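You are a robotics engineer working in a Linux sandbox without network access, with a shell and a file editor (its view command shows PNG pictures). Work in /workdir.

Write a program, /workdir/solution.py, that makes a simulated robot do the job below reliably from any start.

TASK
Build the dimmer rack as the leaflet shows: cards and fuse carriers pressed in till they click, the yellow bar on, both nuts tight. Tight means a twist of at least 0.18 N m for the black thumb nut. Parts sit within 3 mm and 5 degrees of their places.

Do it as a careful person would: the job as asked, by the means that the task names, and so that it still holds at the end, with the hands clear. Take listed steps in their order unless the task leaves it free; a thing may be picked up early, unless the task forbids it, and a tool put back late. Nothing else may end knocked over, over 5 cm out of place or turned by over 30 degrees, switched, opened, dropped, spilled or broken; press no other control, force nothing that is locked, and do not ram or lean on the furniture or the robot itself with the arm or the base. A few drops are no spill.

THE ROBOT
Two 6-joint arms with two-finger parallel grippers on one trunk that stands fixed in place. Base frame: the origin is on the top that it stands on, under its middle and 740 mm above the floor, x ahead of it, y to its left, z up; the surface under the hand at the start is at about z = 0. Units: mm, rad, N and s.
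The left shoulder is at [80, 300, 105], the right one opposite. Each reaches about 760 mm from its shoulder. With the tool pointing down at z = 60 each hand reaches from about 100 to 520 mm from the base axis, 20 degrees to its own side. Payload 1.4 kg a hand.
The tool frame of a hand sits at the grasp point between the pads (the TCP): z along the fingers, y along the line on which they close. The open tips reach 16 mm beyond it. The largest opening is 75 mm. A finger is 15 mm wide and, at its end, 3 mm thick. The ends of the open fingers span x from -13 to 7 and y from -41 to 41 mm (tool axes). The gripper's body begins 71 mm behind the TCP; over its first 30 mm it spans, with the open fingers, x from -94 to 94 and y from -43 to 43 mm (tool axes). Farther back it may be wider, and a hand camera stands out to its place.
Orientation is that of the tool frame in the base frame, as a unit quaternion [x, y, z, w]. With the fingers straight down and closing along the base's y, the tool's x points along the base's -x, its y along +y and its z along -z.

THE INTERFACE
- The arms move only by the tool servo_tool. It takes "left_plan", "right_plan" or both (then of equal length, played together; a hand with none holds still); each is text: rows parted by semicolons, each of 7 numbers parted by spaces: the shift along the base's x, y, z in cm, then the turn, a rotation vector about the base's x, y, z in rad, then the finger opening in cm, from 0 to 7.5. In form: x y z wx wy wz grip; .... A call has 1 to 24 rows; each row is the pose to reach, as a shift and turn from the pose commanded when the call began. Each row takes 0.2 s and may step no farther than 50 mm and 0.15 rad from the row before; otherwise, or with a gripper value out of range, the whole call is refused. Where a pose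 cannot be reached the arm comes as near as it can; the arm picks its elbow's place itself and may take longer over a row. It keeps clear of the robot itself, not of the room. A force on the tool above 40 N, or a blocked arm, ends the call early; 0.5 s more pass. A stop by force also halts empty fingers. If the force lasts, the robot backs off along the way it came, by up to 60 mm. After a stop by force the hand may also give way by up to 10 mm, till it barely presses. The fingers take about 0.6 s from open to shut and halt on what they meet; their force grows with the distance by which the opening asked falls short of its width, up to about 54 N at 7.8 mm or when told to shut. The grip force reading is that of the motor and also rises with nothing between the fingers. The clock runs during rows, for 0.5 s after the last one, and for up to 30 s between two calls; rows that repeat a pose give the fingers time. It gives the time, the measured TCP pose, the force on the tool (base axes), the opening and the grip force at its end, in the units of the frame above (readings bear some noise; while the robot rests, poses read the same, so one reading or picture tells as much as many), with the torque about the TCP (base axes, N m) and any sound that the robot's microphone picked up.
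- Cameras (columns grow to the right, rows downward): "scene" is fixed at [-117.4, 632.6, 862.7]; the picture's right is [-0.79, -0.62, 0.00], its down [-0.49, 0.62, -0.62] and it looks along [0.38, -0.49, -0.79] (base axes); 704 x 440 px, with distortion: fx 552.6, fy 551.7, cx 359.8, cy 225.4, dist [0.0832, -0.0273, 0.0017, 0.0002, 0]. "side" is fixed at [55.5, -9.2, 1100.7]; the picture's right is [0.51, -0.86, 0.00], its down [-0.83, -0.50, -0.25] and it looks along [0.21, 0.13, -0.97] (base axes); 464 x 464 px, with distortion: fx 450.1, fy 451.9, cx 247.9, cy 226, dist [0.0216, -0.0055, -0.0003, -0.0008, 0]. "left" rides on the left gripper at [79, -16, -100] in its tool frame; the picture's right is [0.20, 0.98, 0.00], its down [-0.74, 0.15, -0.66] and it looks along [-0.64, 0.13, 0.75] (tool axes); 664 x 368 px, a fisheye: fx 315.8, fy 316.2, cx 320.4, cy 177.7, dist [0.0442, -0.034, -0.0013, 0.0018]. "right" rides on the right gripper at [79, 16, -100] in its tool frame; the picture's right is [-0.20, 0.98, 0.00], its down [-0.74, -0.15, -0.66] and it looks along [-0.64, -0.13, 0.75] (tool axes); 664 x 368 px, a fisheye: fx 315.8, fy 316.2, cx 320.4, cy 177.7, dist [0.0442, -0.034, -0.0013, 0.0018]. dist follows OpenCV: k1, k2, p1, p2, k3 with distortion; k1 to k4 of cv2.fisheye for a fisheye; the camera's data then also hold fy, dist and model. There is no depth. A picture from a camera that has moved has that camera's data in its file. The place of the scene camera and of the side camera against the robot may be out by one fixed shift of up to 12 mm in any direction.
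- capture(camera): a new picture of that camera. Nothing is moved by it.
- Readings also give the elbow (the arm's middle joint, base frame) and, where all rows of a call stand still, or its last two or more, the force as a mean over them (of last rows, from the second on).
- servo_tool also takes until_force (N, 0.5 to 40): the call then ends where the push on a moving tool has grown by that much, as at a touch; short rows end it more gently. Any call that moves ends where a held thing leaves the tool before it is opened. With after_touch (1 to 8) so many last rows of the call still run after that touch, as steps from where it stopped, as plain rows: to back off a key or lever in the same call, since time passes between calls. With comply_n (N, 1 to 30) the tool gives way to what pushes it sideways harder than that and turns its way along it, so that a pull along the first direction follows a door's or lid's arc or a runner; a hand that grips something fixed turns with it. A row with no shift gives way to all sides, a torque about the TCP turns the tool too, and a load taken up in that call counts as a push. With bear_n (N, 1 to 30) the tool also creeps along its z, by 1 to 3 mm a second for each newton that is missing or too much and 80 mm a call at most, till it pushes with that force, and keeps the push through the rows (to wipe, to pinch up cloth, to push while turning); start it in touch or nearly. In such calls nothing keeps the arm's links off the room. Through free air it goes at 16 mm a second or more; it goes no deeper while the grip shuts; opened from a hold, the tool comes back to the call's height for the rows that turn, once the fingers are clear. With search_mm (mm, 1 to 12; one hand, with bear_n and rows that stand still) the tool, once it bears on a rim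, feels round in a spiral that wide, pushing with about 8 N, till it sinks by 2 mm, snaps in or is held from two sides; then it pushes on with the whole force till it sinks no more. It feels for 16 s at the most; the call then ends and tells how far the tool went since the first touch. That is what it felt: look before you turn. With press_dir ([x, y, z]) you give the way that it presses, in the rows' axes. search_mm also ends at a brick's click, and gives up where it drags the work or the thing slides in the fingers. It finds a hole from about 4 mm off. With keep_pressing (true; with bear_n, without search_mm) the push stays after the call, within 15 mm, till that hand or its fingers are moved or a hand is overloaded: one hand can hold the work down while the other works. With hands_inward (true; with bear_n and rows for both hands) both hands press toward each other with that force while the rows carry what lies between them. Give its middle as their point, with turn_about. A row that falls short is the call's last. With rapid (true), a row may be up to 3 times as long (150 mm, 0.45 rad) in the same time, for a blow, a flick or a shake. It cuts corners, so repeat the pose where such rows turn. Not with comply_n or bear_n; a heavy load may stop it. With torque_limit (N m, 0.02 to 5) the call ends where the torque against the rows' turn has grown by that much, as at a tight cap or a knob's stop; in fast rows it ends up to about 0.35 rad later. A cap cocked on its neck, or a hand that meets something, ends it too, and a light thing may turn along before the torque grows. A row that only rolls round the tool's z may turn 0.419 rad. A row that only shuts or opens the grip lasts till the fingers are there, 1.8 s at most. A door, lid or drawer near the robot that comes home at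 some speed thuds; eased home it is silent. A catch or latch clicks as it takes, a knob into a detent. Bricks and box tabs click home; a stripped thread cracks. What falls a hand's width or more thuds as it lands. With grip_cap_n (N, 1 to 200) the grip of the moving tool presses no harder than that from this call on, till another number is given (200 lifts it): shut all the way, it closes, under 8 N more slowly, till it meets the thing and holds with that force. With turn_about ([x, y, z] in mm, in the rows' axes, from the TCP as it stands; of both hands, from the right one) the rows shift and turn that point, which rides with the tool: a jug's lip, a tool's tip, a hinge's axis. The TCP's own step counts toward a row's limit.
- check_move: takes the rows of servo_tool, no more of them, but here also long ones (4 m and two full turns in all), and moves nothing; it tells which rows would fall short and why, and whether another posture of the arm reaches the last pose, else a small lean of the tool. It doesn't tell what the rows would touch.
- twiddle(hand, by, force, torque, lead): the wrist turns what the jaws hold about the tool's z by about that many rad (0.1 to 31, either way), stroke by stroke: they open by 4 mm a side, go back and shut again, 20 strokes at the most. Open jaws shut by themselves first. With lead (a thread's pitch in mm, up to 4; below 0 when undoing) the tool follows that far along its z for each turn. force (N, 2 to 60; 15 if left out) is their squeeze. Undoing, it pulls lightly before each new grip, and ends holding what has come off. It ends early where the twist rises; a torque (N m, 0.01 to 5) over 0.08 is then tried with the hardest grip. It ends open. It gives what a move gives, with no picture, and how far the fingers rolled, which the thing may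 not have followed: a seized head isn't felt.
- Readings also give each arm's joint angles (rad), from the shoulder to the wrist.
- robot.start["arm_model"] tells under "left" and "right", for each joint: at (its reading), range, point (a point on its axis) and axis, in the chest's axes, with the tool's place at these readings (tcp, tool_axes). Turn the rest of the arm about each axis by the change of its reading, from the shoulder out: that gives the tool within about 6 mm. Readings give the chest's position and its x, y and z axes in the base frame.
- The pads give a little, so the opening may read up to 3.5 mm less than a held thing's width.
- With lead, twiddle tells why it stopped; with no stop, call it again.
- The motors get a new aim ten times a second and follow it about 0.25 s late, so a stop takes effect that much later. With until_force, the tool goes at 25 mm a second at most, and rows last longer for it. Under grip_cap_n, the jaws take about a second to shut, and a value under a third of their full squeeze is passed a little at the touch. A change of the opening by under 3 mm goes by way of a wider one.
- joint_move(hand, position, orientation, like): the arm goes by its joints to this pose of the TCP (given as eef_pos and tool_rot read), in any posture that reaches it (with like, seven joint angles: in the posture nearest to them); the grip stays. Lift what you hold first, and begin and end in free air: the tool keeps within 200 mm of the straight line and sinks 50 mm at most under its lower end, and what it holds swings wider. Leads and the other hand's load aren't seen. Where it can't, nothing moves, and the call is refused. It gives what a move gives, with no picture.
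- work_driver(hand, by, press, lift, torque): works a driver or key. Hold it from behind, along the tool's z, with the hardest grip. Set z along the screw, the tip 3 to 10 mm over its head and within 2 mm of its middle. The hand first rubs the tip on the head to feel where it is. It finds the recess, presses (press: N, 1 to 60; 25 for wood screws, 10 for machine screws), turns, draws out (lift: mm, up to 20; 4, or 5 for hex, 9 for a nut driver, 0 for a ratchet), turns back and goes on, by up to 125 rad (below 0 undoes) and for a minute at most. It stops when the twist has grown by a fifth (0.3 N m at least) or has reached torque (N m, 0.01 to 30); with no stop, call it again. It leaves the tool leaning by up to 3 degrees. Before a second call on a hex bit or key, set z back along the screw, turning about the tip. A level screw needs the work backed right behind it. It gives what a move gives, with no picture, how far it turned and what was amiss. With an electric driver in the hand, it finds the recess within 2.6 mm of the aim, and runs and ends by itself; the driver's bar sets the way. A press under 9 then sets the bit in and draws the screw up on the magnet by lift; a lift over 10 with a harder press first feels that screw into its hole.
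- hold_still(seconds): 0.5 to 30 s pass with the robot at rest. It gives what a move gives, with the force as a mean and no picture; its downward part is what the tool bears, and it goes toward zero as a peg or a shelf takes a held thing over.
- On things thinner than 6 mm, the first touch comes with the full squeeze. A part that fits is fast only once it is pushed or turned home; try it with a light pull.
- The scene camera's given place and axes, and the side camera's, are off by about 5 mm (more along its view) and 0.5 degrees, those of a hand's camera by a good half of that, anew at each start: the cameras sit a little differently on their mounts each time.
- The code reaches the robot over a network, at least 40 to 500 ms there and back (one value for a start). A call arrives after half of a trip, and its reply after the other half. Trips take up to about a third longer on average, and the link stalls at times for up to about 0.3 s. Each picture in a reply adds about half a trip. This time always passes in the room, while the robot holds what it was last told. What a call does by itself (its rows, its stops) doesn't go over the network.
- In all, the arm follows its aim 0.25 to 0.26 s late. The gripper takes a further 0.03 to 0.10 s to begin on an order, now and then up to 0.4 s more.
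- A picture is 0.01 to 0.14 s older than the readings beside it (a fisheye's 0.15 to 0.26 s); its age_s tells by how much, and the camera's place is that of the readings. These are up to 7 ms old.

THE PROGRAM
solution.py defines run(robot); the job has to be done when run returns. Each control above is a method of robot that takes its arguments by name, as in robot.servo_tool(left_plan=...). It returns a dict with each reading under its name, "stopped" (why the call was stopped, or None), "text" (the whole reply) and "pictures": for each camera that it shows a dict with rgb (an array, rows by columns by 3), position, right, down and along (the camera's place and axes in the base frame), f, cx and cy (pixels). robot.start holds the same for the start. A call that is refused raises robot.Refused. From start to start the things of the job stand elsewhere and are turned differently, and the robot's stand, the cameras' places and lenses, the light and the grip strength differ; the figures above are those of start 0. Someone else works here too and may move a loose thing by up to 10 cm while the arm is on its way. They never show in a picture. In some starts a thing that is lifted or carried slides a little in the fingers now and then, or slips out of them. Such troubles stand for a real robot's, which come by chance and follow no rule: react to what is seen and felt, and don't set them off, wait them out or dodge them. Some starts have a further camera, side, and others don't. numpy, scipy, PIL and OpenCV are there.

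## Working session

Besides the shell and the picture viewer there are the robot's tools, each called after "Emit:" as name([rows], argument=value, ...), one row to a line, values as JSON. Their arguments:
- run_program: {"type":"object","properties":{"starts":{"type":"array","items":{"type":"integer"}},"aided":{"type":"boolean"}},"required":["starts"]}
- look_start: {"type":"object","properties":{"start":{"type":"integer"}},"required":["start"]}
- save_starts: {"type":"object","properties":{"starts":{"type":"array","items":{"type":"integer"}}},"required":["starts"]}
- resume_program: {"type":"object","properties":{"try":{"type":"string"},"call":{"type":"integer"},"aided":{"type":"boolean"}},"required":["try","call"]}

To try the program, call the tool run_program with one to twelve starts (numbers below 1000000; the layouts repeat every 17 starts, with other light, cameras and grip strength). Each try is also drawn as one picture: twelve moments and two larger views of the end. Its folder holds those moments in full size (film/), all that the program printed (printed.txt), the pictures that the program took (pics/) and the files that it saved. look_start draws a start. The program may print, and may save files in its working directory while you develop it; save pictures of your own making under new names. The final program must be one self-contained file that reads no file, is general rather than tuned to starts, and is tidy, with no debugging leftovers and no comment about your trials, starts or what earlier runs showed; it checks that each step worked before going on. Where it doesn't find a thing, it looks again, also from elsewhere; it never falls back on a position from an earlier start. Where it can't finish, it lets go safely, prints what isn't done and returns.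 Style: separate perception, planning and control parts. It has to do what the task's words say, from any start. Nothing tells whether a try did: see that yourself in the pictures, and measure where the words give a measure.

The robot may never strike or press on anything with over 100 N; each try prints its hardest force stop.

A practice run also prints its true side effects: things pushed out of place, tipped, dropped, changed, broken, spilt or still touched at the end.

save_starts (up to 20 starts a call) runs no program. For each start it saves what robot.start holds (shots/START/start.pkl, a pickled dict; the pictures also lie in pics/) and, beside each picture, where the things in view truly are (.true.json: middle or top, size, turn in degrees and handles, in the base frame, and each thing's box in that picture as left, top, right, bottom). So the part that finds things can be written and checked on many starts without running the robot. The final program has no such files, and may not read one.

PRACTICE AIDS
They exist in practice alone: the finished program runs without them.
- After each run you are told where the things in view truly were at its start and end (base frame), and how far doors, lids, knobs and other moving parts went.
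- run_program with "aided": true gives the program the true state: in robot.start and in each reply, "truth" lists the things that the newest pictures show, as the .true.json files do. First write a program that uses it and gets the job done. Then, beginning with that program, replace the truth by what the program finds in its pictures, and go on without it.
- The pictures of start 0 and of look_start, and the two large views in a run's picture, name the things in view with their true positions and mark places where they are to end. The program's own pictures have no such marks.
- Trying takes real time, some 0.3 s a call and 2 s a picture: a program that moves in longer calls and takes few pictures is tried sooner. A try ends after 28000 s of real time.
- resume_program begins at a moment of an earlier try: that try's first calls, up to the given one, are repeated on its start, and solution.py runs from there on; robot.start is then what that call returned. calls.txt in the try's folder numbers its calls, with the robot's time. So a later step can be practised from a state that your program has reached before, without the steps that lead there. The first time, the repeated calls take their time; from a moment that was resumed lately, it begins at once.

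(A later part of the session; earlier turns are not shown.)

```bash
cd /workdir && cat src/f_plan.py src/f_plan2.py
```

```text
# =====================================================================================
# Planning, part 1: clearance, paths and places to look from
# =====================================================================================

TRAVEL_MARGIN = 18.0
REST = np.array([0.0, -0.62, -0.3, 1.3, 0.0, 0.0])
JOINT_COST = np.array([1.0, 1.0, 0.8, 0.5, 0.5, 0.4])
LINK_BALLS = np.array([(0, 0.62, 42), (0, 0.8, 42), (0, 1.0, 50), (1, 0.2, 46), (1, 0.4, 42), (1, 0.6, 42), (1, 0.8, 42),
                       (1, 1.0, 48), (2, 0.5, 42), (2, 1.0, 38), (3, 1.0, 42)])


def ball_clearance(centres, radii, obstacles, within):
    """The least distance of each row of balls from the obstacles, at most the given bound."""
    best = np.full(len(centres), within, np.float32)
    for group in (radii < 6, radii >= 6):
        if group.any() and len(centres):
            points, size = np.float32(centres[:, group]), np.float32(radii[group])
            reach = within + size.max()
            low, high = points.min(axis=1) - reach, points.max(axis=1) + reach
            for body, T in obstacles:
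                middle = apply(T, body.middle)
                near = np.flatnonzero(np.linalg.norm(middle - np.clip(middle, low, high), axis=1) < body.radius)
                if len(near):
                    local = (points[near] - np.float32(T[:3, 3])) @ np.float32(T[:3, :3])
                    best[near] = np.minimum(best[near], (body.distance(local, reach) - size).min(axis=1))
    return best


def arm_clearance(model, q, balls, obstacles, within=30.0):
    """The same for an arm at some joint readings, with balls that ride on its tool."""
    starts, ends, _, tool = link_ends(model.hand, q + model.bend(q))
    link, share = LINK_BALLS[:, 0].astype(int), LINK_BALLS[:, 1:2]
    centres = np.concatenate([apply(tool, balls[:, :3]), starts[:, link] * (1 - share) + ends[:, link] * share], 1)
    return ball_clearance(apply(model.base, centres), np.r_[balls[:, 3], LINK_BALLS[:, 2]], obstacles, within)


def joint_line(a, b, step=0.035):
    return np.linspace(a, b, int(np.linalg.norm((b - a) * JOINT_COST) / step) + 2)


def plan_path(model, start, goal, balls, obstacles, rng):
    """Joint readings along a way that keeps clear; near its ends it may be as tight as they are."""
    ends = np.array([start, goal])
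    end_room, end_tools = arm_clearance(model, ends, balls, obstacles), model.tool(ends)

    def is_free(a, b):
        line = joint_line(a, b)
        away = [np.add(*np.multiply(gap_between(model.tool(line), T), [[1], [80]])) for T in end_tools]
        needed = np.minimum(TRAVEL_MARGIN, np.min([room - 1.5 + 0.12 * d for room, d in zip(end_room, away)], 0))
        return (arm_clearance(model, line, balls, obstacles, TRAVEL_MARGIN + 1) >= needed).all()

    nodes, known = ends, {}
    for count in (0, 60, 150, 300):
        share = np.clip(rng.uniform(-0.4, 1.4, (count, 1)), 0, 1)
        more = start + share * (goal - start) + rng.uniform(0.1, 1.2, (count, 1)) * (
            rng.normal(0, 0.25, (count, 6)) / JOINT_COST + (0, -0.4, -0.15, 0, 0, 0))
        more = np.clip(more, JOINT_LOW + 0.08, JOINT_HIGH - 0.08)
        more = more[(abs(more[:, 4]) < WRIST_LIMIT) & (model.joints(model.tool(more))[1] > 0.02)] if count else more
        if len(more):
            nodes = np.r_[nodes, more[arm_clearance(model, more, balls, obstacles) > TRAVEL_MARGIN]]
        for _ in range(80):
            lengths = np.linalg.norm((nodes[:, None] - nodes) * JOINT_COST, axis=2) + 0.1
            for (i, j), free in known.items():
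                lengths[i, j] = lengths[j, i] = lengths[i, j] * free
            total, before = dijkstra(lengths, indices=1, return_predecessors=True)
            if not np.isfinite(total[0]):
                break
            route = [0]
            while route[-1] != 1:
                route.append(before[route[-1]])
            for i, j in zip(route, route[1:]):
                if (i, j) not in known:
                    known[i, j] = is_free(nodes[i], nodes[j])
                if not known[i, j]:
                    break
            else:
                return nodes[route]
    return None


class Sight:
    """Points that are to be seen, and how well the views so far pin each of them down."""

    def __init__(self, points, distance, normals=None):
        self.points, self.distance, self.normals = np.asarray(points, float), distance, normals
        self.information = np.tile(np.eye(3) / 4, (len(self.points), 1, 1))

    def quality(self, cameras, lens, free_cells):
        """How well each camera would show each point if nothing but its own fingers were in the way."""
        seen = apply(inv(cameras), self.points)
        pixels, span = lens.project(seen), np.linalg.norm(seen, axis=-1)
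        column, row = np.moveaxis(np.clip(pixels // 2, 0, np.array(free_cells.shape[::-1]) - 1).astype(int), -1, 0)
        rays = (self.points - cameras[:, None, :3, 3]) / span[..., None]
        facing = np.clip(-1.5 * (rays * (EZ if self.normals is None else self.normals)).sum(axis=-1), 0, 1)
        return free_cells[row, column] * facing * np.minimum(self.distance / span, 1.15) ** 2, rays, span

    def unhidden(self, camera, rays, span, things):
        return cast(things, camera[:3, 3], rays)[0] > span - 3

    def gain(self, quality, rays):
        doubt = np.linalg.inv(self.information)
        across = np.trace(doubt, axis1=1, axis2=2) - np.einsum("...pi,pij,...pj->...p", rays, doubt, rays)
        return np.log1p(quality * across).mean(axis=-1)

    def note(self, camera, lens, free_cells, things):
        quality, rays, span = (a[0] for a in self.quality(camera[None], lens, free_cells))
        quality = quality * self.unhidden(camera, rays, span, things)
        self.information += quality[:, None, None] * (np.eye(3) - rays[:, :, None] * rays[:, None])


def plan_views(model, now, sight, lens, free_cells, balls, obstacles, things, rng):
    """Joint readings from which the camera adds most to the sight, the best first, with their gains."""
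    count = 5000
    doubt = np.trace(np.linalg.inv(sight.information), axis1=1, axis2=2)
    aims = sight.points[rng.choice(len(doubt), count, p=doubt / doubt.sum())]
    rays = unit(rng.normal(0, 1, (count, 3)) * (1, 1, 0.5) - 1.1 * EZ)
    clear = lens.cell_rays[(free_cells > 0.9) & (lens.cell_rays[..., 2] > 0.85)]
    turns = frame(rays, rng.normal(0, 1, (count, 3))) @ np.swapaxes(frame(rng.choice(clear, count), EY), 1, 2)
    cameras = pose(turns, aims - rays * sight.distance * rng.uniform(0.85, 1.5, (count, 1)))
    q, margin = model.joints(cameras @ inv(model.mount))
    usable = np.flatnonzero((margin > 0.07) & (abs(q[:, 0]) < 1.7) & (rays[:, 2] < -0.1))[:500]
    q, cameras = q[usable], cameras[usable]
    if not len(q):
        return []
    free = np.flatnonzero(arm_clearance(model, q, balls, obstacles, TRAVEL_MARGIN + 1) > TRAVEL_MARGIN)
    q, cameras = q[free], cameras[free]
    quality, rays, span = sight.quality(cameras, lens, free_cells)
    handy = 1 / (1 + 0.08 * np.linalg.norm((q - now) * JOINT_COST, axis=1))
    ranked = []
    for k in np.argsort(-sight.gain(quality, rays) * handy)[:20]:
        gain = sight.gain(quality[k] * sight.unhidden(cameras[k], rays[k], span[k], things), rays[k])
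        ranked.append((gain * handy[k], q[k]))
    return sorted(ranked, key=lambda pair: -pair[0])


# =====================================================================================
# Planning, part 2: grips, and ways to change the grip on the way to a part's place
# =====================================================================================

BACK_OFF, FINGER_PLAY, LIFT, NUT_WIDTH, STROKE_STEP = 45.0, 16.0, 40.0, 26.0, 0.1
HANDOVER_COST, LAY_COST, DEAD_END = 1.5, 2.0, 10.0


def fan(low, high, step=10):
    return np.radians(np.arange(low, high + 1, step))


def backed(distances):
    return pose(p=np.multiply.outer(distances, -EZ))


def grip_sites(kind):
    """Where the fingers may close: middle, line of closing, width, way in, angles off that way,
    how far the tips pass the middle, cost, and whether the part can be fitted in this grip."""
    if kind == "fuse carrier":
        return [((0, 0, 31), EY, 16.0, -EZ, fan(0, 180, 7.5), (2, 4.5, 7), 0.0, True),
                ((0, 0, 12), EY, 7.0, -EZ, fan(60, 180, 15), (3, 5), 0.8, False)]
    if kind == "nut":
        return [((0, 0, 10), EY, NUT_WIDTH, -EZ, fan(0, 15, 7.5), (4, 6), 0.0, True),
                ((0, 0, 10), EY, NUT_WIDTH, -EZ, fan(30, 180, 15), (3, 5.5), 0.2, False)]
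    if kind == "bar":
        return ([((0, y, 5), EX, 14.0, -EZ, fan(-50, 50), (0, 2.5), abs(y) / 40, True) for y in (-30, -15, 0, 15, 30)]
                + [((0, y, 5), EZ, 10.0, EX, fan(-180, 150, 30), (3,), 1.0, False) for y in (-30, 30)])
    sites = [(HANDLE + x * EX, EY, 2 * HANDLE_HALF[1], -EZ, fan(-90, 90), (2, 4, 6, 9), abs(x) / 40, True)
             for x in (-8, 0, 8)]
    sites.append((HANDLE, EX, 2 * HANDLE_HALF[0], -EZ, fan(-90, 90), (3, 6, 9), 0.6, True))
    for side in (1, -1):
        sites += [((x, 7 * side, 79), EZ, 2.0, -side * EY, fan(-45, 45, 15), (1, 3.5), 0.6, False)
                  for x in (-42, -26, 45)]
        sites += [((43 * side, 0, z), EY, 2.0, -side * EX, fan(-60, 60, 15), (4, 10), 0.7, False)
                  for z in (20, 40, 60)]
    return sites + [((x, 0, 15), EY, 2.0, EZ, fan(-45, 45, 15), (5,), 0.9, False) for x in (24, 40)]


class Grips:
    """Grips on a kind of part: the tool's pose in the part's axes, width, cost, and fitness for the last step."""

    def __init__(self, kind, T, width, cost, fits):
        self.kind, self.T, self.width, self.cost, self.fits = kind, T, width, cost, fits
        turns = {"bar": 2, "fuse carrier": 24, "nut": 24}.get(kind, 1)
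        self.symmetry = spin(EZ, np.arange(turns) * 2 * math.pi / turns)

    @classmethod
    def of(cls, kind):
        """All grips in which the gripper can come in without touching the part."""
        rows = []
        for middle, line, width, way, angles, depths, cost, fits in grip_sites(kind):
            for angle in angles:
                z = rot(line * angle) @ way
                rows += [(pose(frame(z, side * line), middle + (depth - REACH) * z), width,
                          cost + 0.06 * (max(depths) - depth), fits and abs(angle) < 1.2)
                         for depth in depths for side in (1, -1)]
        T, width, cost, fits = (np.array(column) for column in zip(*rows))
        free = np.ones(len(T), bool)
        for value in np.unique(width):
            for play, backs in ((2.5, (-3, 0)), (FINGER_PLAY, (-3, 0, 8, 16, 30))):
                balls, tools = gripper_balls(None, value + play), T[width == value] @ backed(backs)[:, None]
                room = SHAPES[kind].distance(apply(tools, balls[:, :3])) - balls[:, 3]
                free[width == value] &= room.min(axis=(0, 2)) > 0.5
        return cls(kind, T[free], width[free], cost[free], fits[free])

    def shunning(self, bad):
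        """These grips, at a higher cost for those that are like one of the given ones."""
        cost = self.cost
        for T in bad:
            distance, angle = gap_between(self.symmetry[:, None] @ self.T, T)
            cost = cost + 1.5 * (distance / 15 + angle / 0.4 < 1).any(axis=0)
        return Grips(self.kind, self.T, self.width, cost, self.fits)

    def plus(self, T, width, fits):
        """These grips and, last, one that a hand has now."""
        return Grips(self.kind, np.r_[self.T, [T]], np.r_[self.width, width], np.r_[self.cost, 0], np.r_[self.fits, fits])


GRIPS = {kind: Grips.of(kind) for kind in SHAPES}
OUTLINES = {kind: np.r_[skins[0].points[::2], SHAPES[kind].edge[::3]] for kind, skins in SKINS.items()}


def load_balls(kind, hold):
    return np.c_[apply(hold, OUTLINES[kind]), np.zeros(len(OUTLINES[kind]))]


def strain(margin):
    """The cost of working near a joint's end."""
    return np.where(margin > 0.025, 1.5 * np.exp(-np.maximum(margin, 0) / 0.12), np.inf)


def squeeze(room):
    """The cost of working near an obstacle."""
    return np.where(room > 0.8, 2.0 * np.exp(-np.maximum(room, 0) / 3.0), np.inf)


class Choices:
    """The grips that an arm can have on a part at some poses, coming in along the fingers or from above with it.
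    For each, the cheapest first: number of the grip and of the pose, the tool's pose, and the cost."""

    def __init__(self, model, grips, poses, costs, obstacles, place_costs=0.0,
                 rise=LIFT, back=BACK_OFF, play=FINGER_PLAY):
        usable = np.flatnonzero(np.isfinite(costs))
        tools = poses[:, None, None] @ grips.symmetry[:: 1 if len(poses) == 1 else 3][:, None] @ grips.T[usable]
        place, _, grip = (index.ravel() for index in np.indices(tools.shape[:3]))
        tools, grip = tools.reshape(-1, 4, 4), usable[grip]
        balls = gripper_balls(None, 10.0)[::5]
        aloft = (tools[:, 2, :3] @ balls[:, :3].T + tools[:, 2, 3:] - balls[:, 3]).min(axis=1) > 0
        tools, grip, place = tools[aloft], grip[aloft], place[aloft]
        ways = np.concatenate([tools @ backed(np.linspace(0, back, 4))[:, None],
                               [moved(tools, rise * share * EZ) for share in (0.5, 1)]])
        cost = (costs[grip] + np.broadcast_to(place_costs, len(poses))[place]
                + strain(model.joints(ways[[0, 3, 5]])[1].min(axis=0)))
        order = np.lexsort((cost, place))
        rank = np.arange(len(order)) - np.searchsorted(place[order], place[order])
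        order = order[(rank < 1200 / len(poses)) & np.isfinite(cost[order])]
        for width in np.unique(grips.width[grip[order]]):
            some, balls = order[grips.width[grip[order]] == width], gripper_balls(model.hand, width + play)
            room = np.full(len(some), 15.0)
            for way, extra in zip(ways, (0, 0, back / 25, back / 12, 0, 2)):
                live = room > 0.8
                room[live] = np.minimum(room[live], arm_clearance(
                    model, model.joints(way[some[live]])[0], balls, obstacles, 15.0) - extra)
            cost[some] += squeeze(room)
        order = order[np.isfinite(cost[order])]
        order = order[np.argsort(cost[order])]
        self.grip, self.tool, self.cost = grip[order], tools[order], cost[order]
        self.by_grip, self.by_place = np.full(len(costs), np.inf), np.full(len(poses), np.inf)
        np.minimum.at(self.by_grip, self.grip, self.cost)
        np.minimum.at(self.by_place, place[order], self.cost)

    def tool_for(self, grip):
        return self.tool[np.argmax(self.grip == grip)]


def cheapest(costs, count):
    """The numbers of a spread of the lowest costs."""
    order = np.argsort(costs)[:min(np.isfinite(costs).sum(), 5 * count)]
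    return order[np.unique((np.linspace(0, 1, count) ** 1.5 * (len(order) - 1)).astype(int))] if len(order) else order


# How far back and how much wider than the part the taker's fingers are, then the giver's.
HANDOVER_STAGES = ([(0, -1.0, 0, -1.0)] + [(back, FINGER_PLAY, 0, -1.0) for back in (0, 20, BACK_OFF)]
                   + [(0, -1.0, back, FINGER_PLAY) for back in (0, 20, BACK_OFF)])


def crossing_grips(grips, taker, give_costs, take_costs):
    """Pairs of grips that two hands can have at once: cost, both grips, and the taker's pose from the giver's."""
    symmetry, pairs = grips.symmetry[::3] if grips.kind in ROUND else grips.symmetry, []
    for give in cheapest(give_costs, 30):
        takes = cheapest(take_costs, 24)
        relative = (inv(grips.T[give]) @ symmetry[:, None] @ grips.T[takes]).reshape(-1, 4, 4)
        takes, room = np.tile(takes, len(symmetry)), np.full(len(relative), 25.0)
        for width in np.unique(grips.width[takes]):
            for back, play, away, given in HANDOVER_STAGES:
                some, balls = (grips.width[takes] == width) & (room > 3), gripper_balls(taker, width + play)
                things = gripper_things(backed(away), grips.width[give] + given) + [(CAMERA_ARM, backed(away))]
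                room[some] = np.minimum(room[some], ball_clearance(
                    apply(relative[some] @ backed(back), balls[:, :3]), balls[:, 3], things, 25.0))
        costs = give_costs[give] + take_costs[takes] + squeeze(room / 4)
        pairs += [(cost, give, take, X) for cost, take, X in zip(costs, takes, relative) if np.isfinite(cost)]
    return sorted(pairs, key=lambda pair: pair[0])


def find_handover(models, giver, grips, give_costs, take_costs, obstacles, rng):
    """Where one hand passes a part to the other: cost, both grips and both tool poses. None if nowhere."""
    taker, options = other_hand(giver), []
    tools = models[giver].tool(rng.uniform(JOINT_LOW + 0.25, JOINT_HIGH - 0.25, (25000, 6)) * (0.7, 1, 1, 1, 0.85, 1))
    middle = (models[giver].base[:3, 3] + models[taker].base[:3, 3]) / 2 + (290, 0, 255)
    tools = tools[(abs(tools[:, :3, 3] - middle) < (120, 190, 75)).all(axis=1)]
    ends = backed((0, BACK_OFF))[:, None]
    own = strain(models[giver].joints(tools @ ends)[1].min(axis=0))
    for cost, give, take, X in crossing_grips(grips, taker, give_costs, take_costs)[:120]:
        total = cost + own + strain(models[taker].joints(tools @ X @ ends)[1].min(axis=0))
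        options += [(total[k], give, take, tools[k], tools[k] @ X) for k in np.argsort(total)[:5]
                    if np.isfinite(total[k])]
    for option in sorted(options, key=lambda option: option[0])[:150]:
        _, give, take, give_tool, take_tool = option
        give_q, take_q = (models[hand].joints(T @ ends[:, 0])[0] for hand, T in ((giver, give_tool), (taker, take_tool)))
        balls = np.r_[gripper_balls(giver, 20.0), load_balls(grips.kind, inv(grips.T[give]))]
        links = models[giver].things(give_q[0], 0.0)[4:]
        if (arm_clearance(models[giver], give_q, balls, obstacles + models[taker].things(take_q[0], 0.0)[4:]).min() > 25
                and arm_clearance(models[taker], take_q, gripper_balls(taker, 40.0), obstacles + links).min() > 25):
            return option
    return None


RESTING_TURNS = {"power card": (89,), "control card": (81.4,), "triac card": (87,),
                 "fuse carrier": (90,), "nut": (0,), "bar": (0,)}


def resting_poses(kind, obstacles, rng):
    """Poses in which a part can be laid down, with room around it and wholly on the board or on the mat."""
    body, count = SHAPES[kind], 1500
    turns = axis_turn(2, rng.uniform(0, 2 * math.pi, count)) @ axis_turn(
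        0, np.radians(rng.choice(RESTING_TURNS[kind], count)))
    poses = pose(turns, rng.uniform((-260, -480, 0), (130, 480, 0), (count, 3))) @ shift(*-body.middle)
    points = apply(poses, OUTLINES[kind][::3]) * (1, 1, 0)
    level = np.ptp(np.c_[above_floor(points * (1.05, 1.02, 0)), above_floor(points * (0.95, 0.98, 0))], axis=1) == 0
    roomy = ball_clearance(points + 22 * EZ, np.zeros(points.shape[1]), obstacles, 14.0) > 12
    return moved(poses, -above_floor(apply(poses, body.corners)).min(axis=1)[:, None] * EZ)[level & roomy][:120]


class Route:
    """How a part gets on: the hand and grip that it starts with, and what that hand does with it next
    ("fit", "lay" or "pass") at which tool pose. For a pass, the other hand's grip and tool pose."""

    def __init__(self, cost, hand, grips, grip, action, tool, take=None, take_tool=None):
        self.cost, self.hand, self.grips, self.grip = cost, hand, grips, grip
        self.action, self.tool, self.take, self.take_tool = action, tool, take, take_tool


def plan_route(models, grips, starts, place, obstacles, rng, aside):
    """The cheapest route from grips that the hands can start with (their costs) to a part's place, or only aside
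    to where it can be taken up later. None if there is no route."""
    def direct(action, ends, extra):
        totals = {hand: starts[hand] + ends[hand].by_grip + extra for hand in HANDS}
        return [Route(total.min(), hand, grips, total.argmin(), action, ends[hand].tool_for(total.argmin()))
                for hand, total in totals.items() if np.isfinite(total.min())]

    def passed(ends, extra):
        found = {hand: find_handover(models, hand, grips, starts[hand], ends[other_hand(hand)].by_grip, obstacles, rng)
                 for hand in HANDS if np.isfinite(starts[hand].min() + ends[other_hand(hand)].by_grip.min())}
        return [Route(f[0] + extra, hand, grips, f[1], "pass", f[3], f[2], f[4]) for hand, f in found.items() if f]

    def good(bound):
        return any(route.cost < bound for route in routes)

    if not any(np.isfinite(costs.min()) for costs in starts.values()):
        return None
    fits = {hand: Choices(models[hand], grips, place.T[None], np.where(grips.fits, grips.cost, np.inf), obstacles,
                          0.0, place.rise, place.back, place.play) for hand in HANDS}
    routes = [] if aside else direct("fit", fits, 0.0)
    if not aside and not good(HANDOVER_COST + 1.2):
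        routes += passed(fits, HANDOVER_COST)
    stations = [] if good(LAY_COST + 2.5) else resting_poses(grips.kind, obstacles, rng)
    if len(stations):
        worth = np.full(len(stations), DEAD_END)
        for hand in HANDS:
            onward = np.minimum(fits[hand].by_grip, grips.cost + HANDOVER_COST + fits[other_hand(hand)].by_grip.min() + 1)
            worth = np.minimum(worth, Choices(models[hand], grips, stations, onward, obstacles).by_place)
        for costs in ({h: np.where(np.isfinite(starts[h]), 0, np.inf) for h in HANDS}, dict.fromkeys(HANDS, grips.cost)):
            lays = {hand: Choices(models[hand], grips, stations, costs[hand], obstacles, worth) for hand in HANDS}
            routes += direct("lay", lays, LAY_COST)
            if good(DEAD_END):
                break
        else:
            routes += passed(lays, LAY_COST + HANDOVER_COST)
    return min(routes, key=lambda route: route.cost, default=None)


def plan_strokes(models, place, obstacles):
    """The longest turn, clockwise from above, that a hand can give a nut on its stud:
    the hand and its tool's poses along that turn, for the nut screwed home."""
    turns, heights, options = spin(EZ, -np.arange(0, 3 * math.pi, STROKE_STEP)), (0.0, place.rest + 6), []
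    for hand, model in models.items():
        for lean in fan(-15, 15, 3.75):
            z = rot(lean * EY) @ -EZ
            tools = place.T @ turns @ pose(frame(z, EY), 10 * EZ + (4.5 - REACH) * z)
            q, margin = model.joints(np.array([moved(tools, height * EZ) for height in heights]))
            free = margin.min(axis=0) > 0.05
            free[free] = arm_clearance(model, q[0, free], gripper_balls(hand, NUT_WIDTH + FINGER_PLAY), obstacles) > 2
            runs = ndimage.label(free)[0]
            for run in range(1, runs.max() + 1):
                rows = np.flatnonzero(runs == run)
                rows = rows[max(len(rows) - 32, 0) // 2:][:32]
                worth = len(rows) - 6 * abs(lean) - 2 * strain(margin[:, rows]).mean()
                options.append((worth, hand, tools[rows]))
    if not options or max(option[0] for option in options) < 5:
        raise Trouble("no hand can turn %s" % place.name)
    return max(options, key=lambda option: option[0])[1:]
```

```bash
cd /workdir && cat src/g_control.py src/h_job.py
```

```text
# =====================================================================================
# Control: rows for the arms, in true poses
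# =====================================================================================

ROW_MM, ROW_RAD, ROWS_A_CALL, EMPTY_GAP = 44.0, 0.13, 24, 0.6
STIFFNESS = np.array([80.0, 80.0, 80.0, 10.0, 10.0, 10.0])
STICTION = np.radians([0.25, 0.4, 0.45, -0.45, 0.45, 0.45])


class Trouble(Exception):
    """A step has not worked. If things may not be as they are thought to be, it tells around which point."""

    def __init__(self, text, near=None):
        super().__init__(text)
        self.near = near


class Arm:
    """One arm: its last readings, what it was told last, and what it holds."""

    def __init__(self, robot, hand, model, arms):
        self.robot, self.hand, self.model, self.arms = robot, hand, model, arms
        self.opening, self.offsets, self.clicks = FULL_OPENING, [np.zeros(3)], 0
        self.load = self.hold = self.held_by = None
        self.take(robot.start)
        self.aim = self.read

    def take(self, reply):
        R = Rotation.from_quat(reply[self.hand + "_tool_rot"]).as_matrix()
        self.raw, self.gap = pose(R, reply[self.hand + "_eef_pos"]), reply[self.hand + "_finger_gap"]
        self.force = np.array(reply.get(self.hand + "_mean force", reply[self.hand + "_force"]))
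        self.torque = np.array(reply[self.hand + "_ft_torque"])

    @property
    def read(self):
        return moved(self.raw, -np.mean(self.offsets[-4:], axis=0))

    @property
    def q(self):
        return inverse(self.hand, self.read)[0]

    @property
    def tool(self):
        return self.model.tool(self.q)

    @property
    def aimed_q(self):
        return inverse(self.hand, self.aim)[0]

    @property
    def aimed_tool(self):
        return self.model.tool(self.aimed_q)

    def picture(self):
        """Takes a picture; the camera's place in it is a finer reading of the hand than the usual one."""
        picture = self.robot.capture(camera=self.hand)["pictures"][self.hand]
        axes = Rotation.from_matrix(np.array([picture[key] for key in ("right", "down", "along")]).T).as_matrix()
        read = pose(axes, picture["position"]) @ inv(MOUNT[self.hand])
        offset = self.raw[:3, 3] - read[:3, 3]
        if np.linalg.norm(offset) < 4:
            self.offsets.append(offset)
        self.raw = moved(read, np.mean(self.offsets[-4:], axis=0))
        return picture

    def send(self, rows, **options):
        """Plays rows of joint readings. Gives the reason why the arm was stopped, or None."""
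        for first in range(0, len(rows), ROWS_A_CALL):
            poses = forward(self.hand, np.array(rows[first:first + ROWS_A_CALL]))
            numbers = np.c_[(poses[:, :3, 3] - self.aim[:3, 3]) / 10, rotvec(poses[:, :3, :3] @ self.aim[:3, :3].T),
                            np.full(len(poses), self.opening / 10)]
            plan = ";".join(" ".join("%.4f" % value for value in row) for row in numbers)
            reply = self.robot.servo_tool(**{self.hand + "_plan": plan}, **options)
            for arm in self.arms.values():
                arm.take(reply)
            self.clicks += any(sound in str(reply.get("heard")) for sound in ("snap", "click"))
            self.aim = self.read if reply["stopped"] else poses[-1]
            if self.load and self.gap < EMPTY_GAP:
                part, self.load = self.load, None
                part.T = self.tool @ self.hold
                raise Trouble("the %s has slipped out" % part.kind, self.tool[:3, 3])
            if reply["stopped"]:
                return reply["stopped"]
        return None

    def follow(self, path, pace=1.0, rest=1, **options):
        """Goes through joint readings, easing in and out; pace is a share of the highest usual speed."""
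        path = np.concatenate([joint_line(a, b, 0.01) for a, b in zip(np.r_[[self.aimed_q], path], path)])
        poses = forward(self.hand, path)
        distance, angle = gap_between(poses[:-1], poses[1:])
        way = np.r_[0, np.cumsum(np.maximum(distance / ROW_MM, angle / ROW_RAD) / pace + 1e-9)]
        count = int(way[-1]) + 2
        steps = np.minimum(np.minimum(np.arange(count), np.arange(count)[::-1]) + 1, 2.0)
        marks = np.r_[np.cumsum(steps) / steps.sum(), np.ones(rest)] * way[-1]
        return self.send(np.stack([np.interp(marks, way, q) for q in path.T], 1), **options)

    def joints(self, poses):
        q, margin = self.model.joints(poses)
        if np.min(margin) < -0.02:
            raise Trouble("the %s hand can't reach that far" % self.hand)
        return np.clip(q, JOINT_LOW + 0.004, JOINT_HIGH - 0.004)

    def line(self, T, speed=100.0, **options):
        """Takes the tool straight to a true pose, at so many mm a second."""
        return self.follow(self.joints(blend(self.aimed_tool, T, np.linspace(0, 1, 9)[1:])),
                           0.2 * speed / ROW_MM, **options)

    def settle(self, T, tolerance=1.0, tries=3):
        """Makes up for the joints' friction till the tool rests at a true pose, or touches something."""
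        for _ in range(tries):
            distance, angle = gap_between(self.tool, T)
            log('         settle', self.tool[:3, 3] - T[:3, 3])  # DEV
            if distance < tolerance and angle < 0.012 * tolerance or np.linalg.norm(self.force) > 3.5:
                break
            self.aim = self.read
            self.line(T, 40.0)

    def centre(self, T):
        """Goes to a true pose nearby and shakes the joints' friction off, so that they rest where they are told to."""
        q, start = self.joints(T), self.aimed_q
        steps = int(np.abs(q - start).max() / 0.02) + 1
        rows = np.r_[np.linspace(start, q, steps + 1)[1:], q + np.outer(1.7 * (-0.8) ** np.arange(8), STICTION), [q]]
        self.send(np.clip(rows, JOINT_LOW + 0.004, JOINT_HIGH - 0.004))
        log('         centre', self.tool[:3, 3] - T[:3, 3], np.degrees(rotvec(self.tool[:3, :3] @ T[:3, :3].T)))  # DEV
        if np.linalg.norm(self.force) < 3.5:
            self.aim = blend(self.aim, self.read, 0.7)

    def stir(self, tool, depth, radius, rock):
        """Sinks to some depth below a true pose in small circles, rocking about the upright by so much a mm."""
        rows = np.arange(ROWS_A_CALL)
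        height = np.interp(rows, [0, 3, 12, 23], [3, 0, -0.7 * depth, -depth])
        reach = np.interp(rows, [0, 3, 16, 19, 23], [1.5, 2, radius, radius, 0.5])
        turns = axis_turn(2, rock * reach * np.sin(0.65 * rows + 1))
        shifts = np.c_[reach * np.cos(rows * math.pi / 3), reach * np.sin(rows * math.pi / 3), height]
        return self.send(self.joints(pose(turns @ tool[:3, :3], tool[:3, 3] + shifts)))

    def push(self, force):
        """Bears straight down on what the fingertips touch, by straining each joint just as much as that takes."""
        points, axes, tool = arm_chain(self.hand, self.q)
        pivots = np.r_[[ARM_BASE[self.hand]], points, points[3:]]
        give = (np.cross(apply(tool, PAD_Z * EZ) - pivots, -force / 1000 * EZ) * axes).sum(axis=1) / STIFFNESS
        q = np.clip(self.q + give, JOINT_LOW + 0.004, JOINT_HIGH - 0.004)
        return self.follow([q], 0.2, rest=3)

    def grip(self, opening, **options):
        self.opening = float(np.clip(opening, 0, FULL_OPENING))
        return self.send([self.aimed_q] * 2, **options)


# =====================================================================================
# The job, part 1: getting about and looking
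# =====================================================================================


def slab(top):
    return [(Body([box((-330, 420), (-700, 700), (-10, top), ANY, traced=False)]), ORIGIN)]


def bench_points(x, y, step):
    points = np.array([(a, b, 15.0) for a in np.arange(*x, step) for b in np.arange(*y, step)])
    return points[FIXTURE.distance(points + 25 * EZ) > 5]


class Looker:
    """Moves the arms through free air and keeps the scene up to date."""

    def __init__(self, robot):
        self.scene = Scene(robot)
        self.arms, self.rng = self.scene.arms, self.scene.rng

    def balls(self, arm):
        balls = gripper_balls(arm.hand, round(max(arm.gap, arm.opening)))
        return np.r_[balls, load_balls(arm.load.kind, arm.hold)] if arm.load else balls

    def travel(self, arm, goal, opening=None):
        """Takes an arm to joint readings; the other one makes way if it has to and can."""
        other, arm.opening = self.arms[other_hand(arm.hand)], arm.opening if opening is None else opening
        obstacles = self.scene.obstacles(arm.hand)
        if not other.load and arm_clearance(arm.model, joint_line(arm.aimed_q, goal), self.balls(arm),
                                            other.model.things(other.q, other.gap), 50.0)[-1] < 45:
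            self.park(other)
            obstacles = self.scene.obstacles(arm.hand)
        path = plan_path(arm.model, arm.aimed_q, goal, self.balls(arm), obstacles, self.rng)
        if path is None:
            raise Trouble("there is no free way for the %s arm" % arm.hand)
        if arm.follow(path, 0.7 if arm.load else 1.0, rest=2):
            raise Trouble("the %s arm was stopped on its way" % arm.hand, arm.tool[:3, 3])

    def travel_to(self, arm, tool, opening=None):
        self.travel(arm, arm.model.joints(tool)[0], opening)

    def park(self, arm):
        if np.abs(arm.aimed_q - REST).max() > 0.1:
            path = plan_path(arm.model, arm.aimed_q, REST, self.balls(arm), self.scene.obstacles(arm.hand), self.rng)
            if path is None or arm.follow(path):
                raise Trouble("the %s arm can't draw back" % arm.hand)

    def free_arms(self):
        return [arm for arm in self.arms.values() if not arm.load]

    def view_options(self, arm, sight):
        scene = self.scene
        obstacles = scene.obstacles(arm.hand)
        return plan_views(arm.model, arm.q, sight, scene.lens[arm.hand], scene.free_cells(arm.hand, FULL_OPENING),
                          gripper_balls(arm.hand, FULL_OPENING), obstacles,
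                          [t for t in obstacles if not any(t is u for u in scene.unseen)], self.rng)

    def note(self, sight, view):
        sight.note(view.camera, view.lens, self.scene.free_cells(view.hand, view.stances[view.hand][1]),
                   self.scene.things() + view.robot_parts[3:])

    def gather(self, sight, count, arms, take=None):
        """Takes so many views of a sight, each from where it adds most."""
        views = []
        for _ in range(count):
            options = sorted(((gain, arm.hand, q) for arm in arms for gain, q in self.view_options(arm, sight)[:3]),
                             key=lambda option: -option[0])
            for _, hand, q in options[:3]:
                try:
                    self.travel(self.arms[hand], q, FULL_OPENING)
                except Trouble:
                    continue
                views.append((take or self.scene.look)(hand))
                self.note(sight, views[-1])
                break
        return views

    def survey(self):
        """Finds the fixture from high up, then the parts from nearer by."""
        scene, views = self.scene, []
        for arm in self.arms.values():
            arm.follow([REST])
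        scene.unseen = slab(175) + [(Body([box((170, 900), (-700, 700), (0, 300), ANY, traced=False),
                                          box((-900, 900), (-900, -470), (0, 900), ANY, traced=False)]), ORIGIN)]
        for _ in range(3):
            for arm, side in zip(self.arms.values(), (1, -1)):
                sight = Sight(bench_points((-170, 171), (-250, 451), 40.0) * (1, side, 1), 380.0)
                views += self.gather(sight, 3, [arm], scene.snap)
                self.park(arm)
            if scene.calibrate(views):
                break
        else:
            raise Trouble("the kitting board isn't to be seen")
        scene.unseen = slab(125) + [(LEAFLET, shift(265, y)) for y in (-110, 90)]
        sight = Sight(bench_points((-300, 201), (-540, 521), 30.0), 300.0)
        for view in views:
            self.note(sight, view)
        for arm in self.arms.values():
            views += self.gather(sight, 6, [arm])
            self.park(arm)
            sight_fingers([view for view in views if view.hand == arm.hand], arm.model)
            arm.model.refit()
        scene.find_missing(views)
        scene.unseen = []

    def search(self, kind, near=None):
        """Looks for missing parts till one of a kind is found: near a place first, then all over the bench."""
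        scene, arms = self.scene, self.free_arms()
        scene.unseen, wanted = slab(125), scene.missing()[kind]
        boxes = [(BENCH_LOW, BENCH_HIGH, 8)] * 2
        if near is not None:
            boxes.insert(0, (near - (150, 150, 400), near + (150, 150, 400), 4))
        try:
            for low, high, count in boxes:
                low, high = np.maximum(low, BENCH_LOW), np.minimum(high, BENCH_HIGH)
                sight = Sight(bench_points((low[0], high[0]), (low[1], high[1]), 30.0), 280.0)
                scene.find_missing(self.gather(sight, count, arms), low, high)
                if scene.missing()[kind] < wanted:
                    return
        finally:
            scene.unseen = []
        raise Trouble("a %s is nowhere to be seen" % kind)

    def look_round(self, parts, count):
        """Views of some parts from several sides."""
        scene = self.scene
        skins = [apply(scene.pose_of(part), SKINS[part.kind][0].points) for part in parts]
        scene.unseen = slab(125)
        views = self.gather(Sight(np.concatenate([skin[::len(skin) // 20 + 1] for skin in skins]), 240.0),
                            count, self.free_arms())
        scene.unseen = []
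        return views

    def review(self, point):
        """Looks at the parts around a point again, and searches for those that are gone."""
        scene = self.scene
        parts = [part for part in scene.parts if not part.place
                 and np.linalg.norm((scene.middle_of(part) - point)[:2]) < 140]
        views = self.look_round(parts, 3) if parts else []
        gone = [part for part in parts if not scene.locate(part, views, 3.0, 0.1) and not scene.holder(part)]
        scene.parts = [part for part in scene.parts if part not in gone]
        for part in gone:
            if scene.missing()[part.kind]:
                self.search(part.kind, scene.middle_of(part))

    def watch(self, arm, place):
        """Takes a view with the free hand of what the working hand's camera sees least well:
        the lower end of the held part and the fixture around its place."""
        scene, helper = self.scene, self.arms[other_hand(arm.hand)]
        skin, T = SKINS[arm.load.kind][0], scene.pose_of(arm.load)
        low = np.flatnonzero((skin.points[:, 2] < 40) & (abs(skin.normals[:, 2]) < 0.5))[::3]
        away = np.linalg.norm(FIXTURE.edge - apply(place.T, place.rim * EZ), axis=1)
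        around = self.rng.choice(np.argsort(away)[:400], len(low) // 2 + 1)
        sight = Sight(np.r_[apply(T, skin.points[low]), FIXTURE.edge[around]], 200.0,
                      np.r_[skin.normals[low] @ T[:3, :3].T, unit(FIXTURE.sides[around].sum(axis=1))])
        sight.note(arm.tool @ arm.model.mount, scene.lens[arm.hand], scene.free_cells(arm.hand, arm.gap), [])
        scene.unseen = [(body, moved(B, -drop * EZ)) for body, B in arm.model.things(arm.q, arm.gap)
                        for drop in (place.rise / 2, place.rise)]
        views = self.gather(sight, 1, [helper])
        if not views:
            self.park(helper)
        scene.unseen = []
        return [view for view in views if view.sighting]
```

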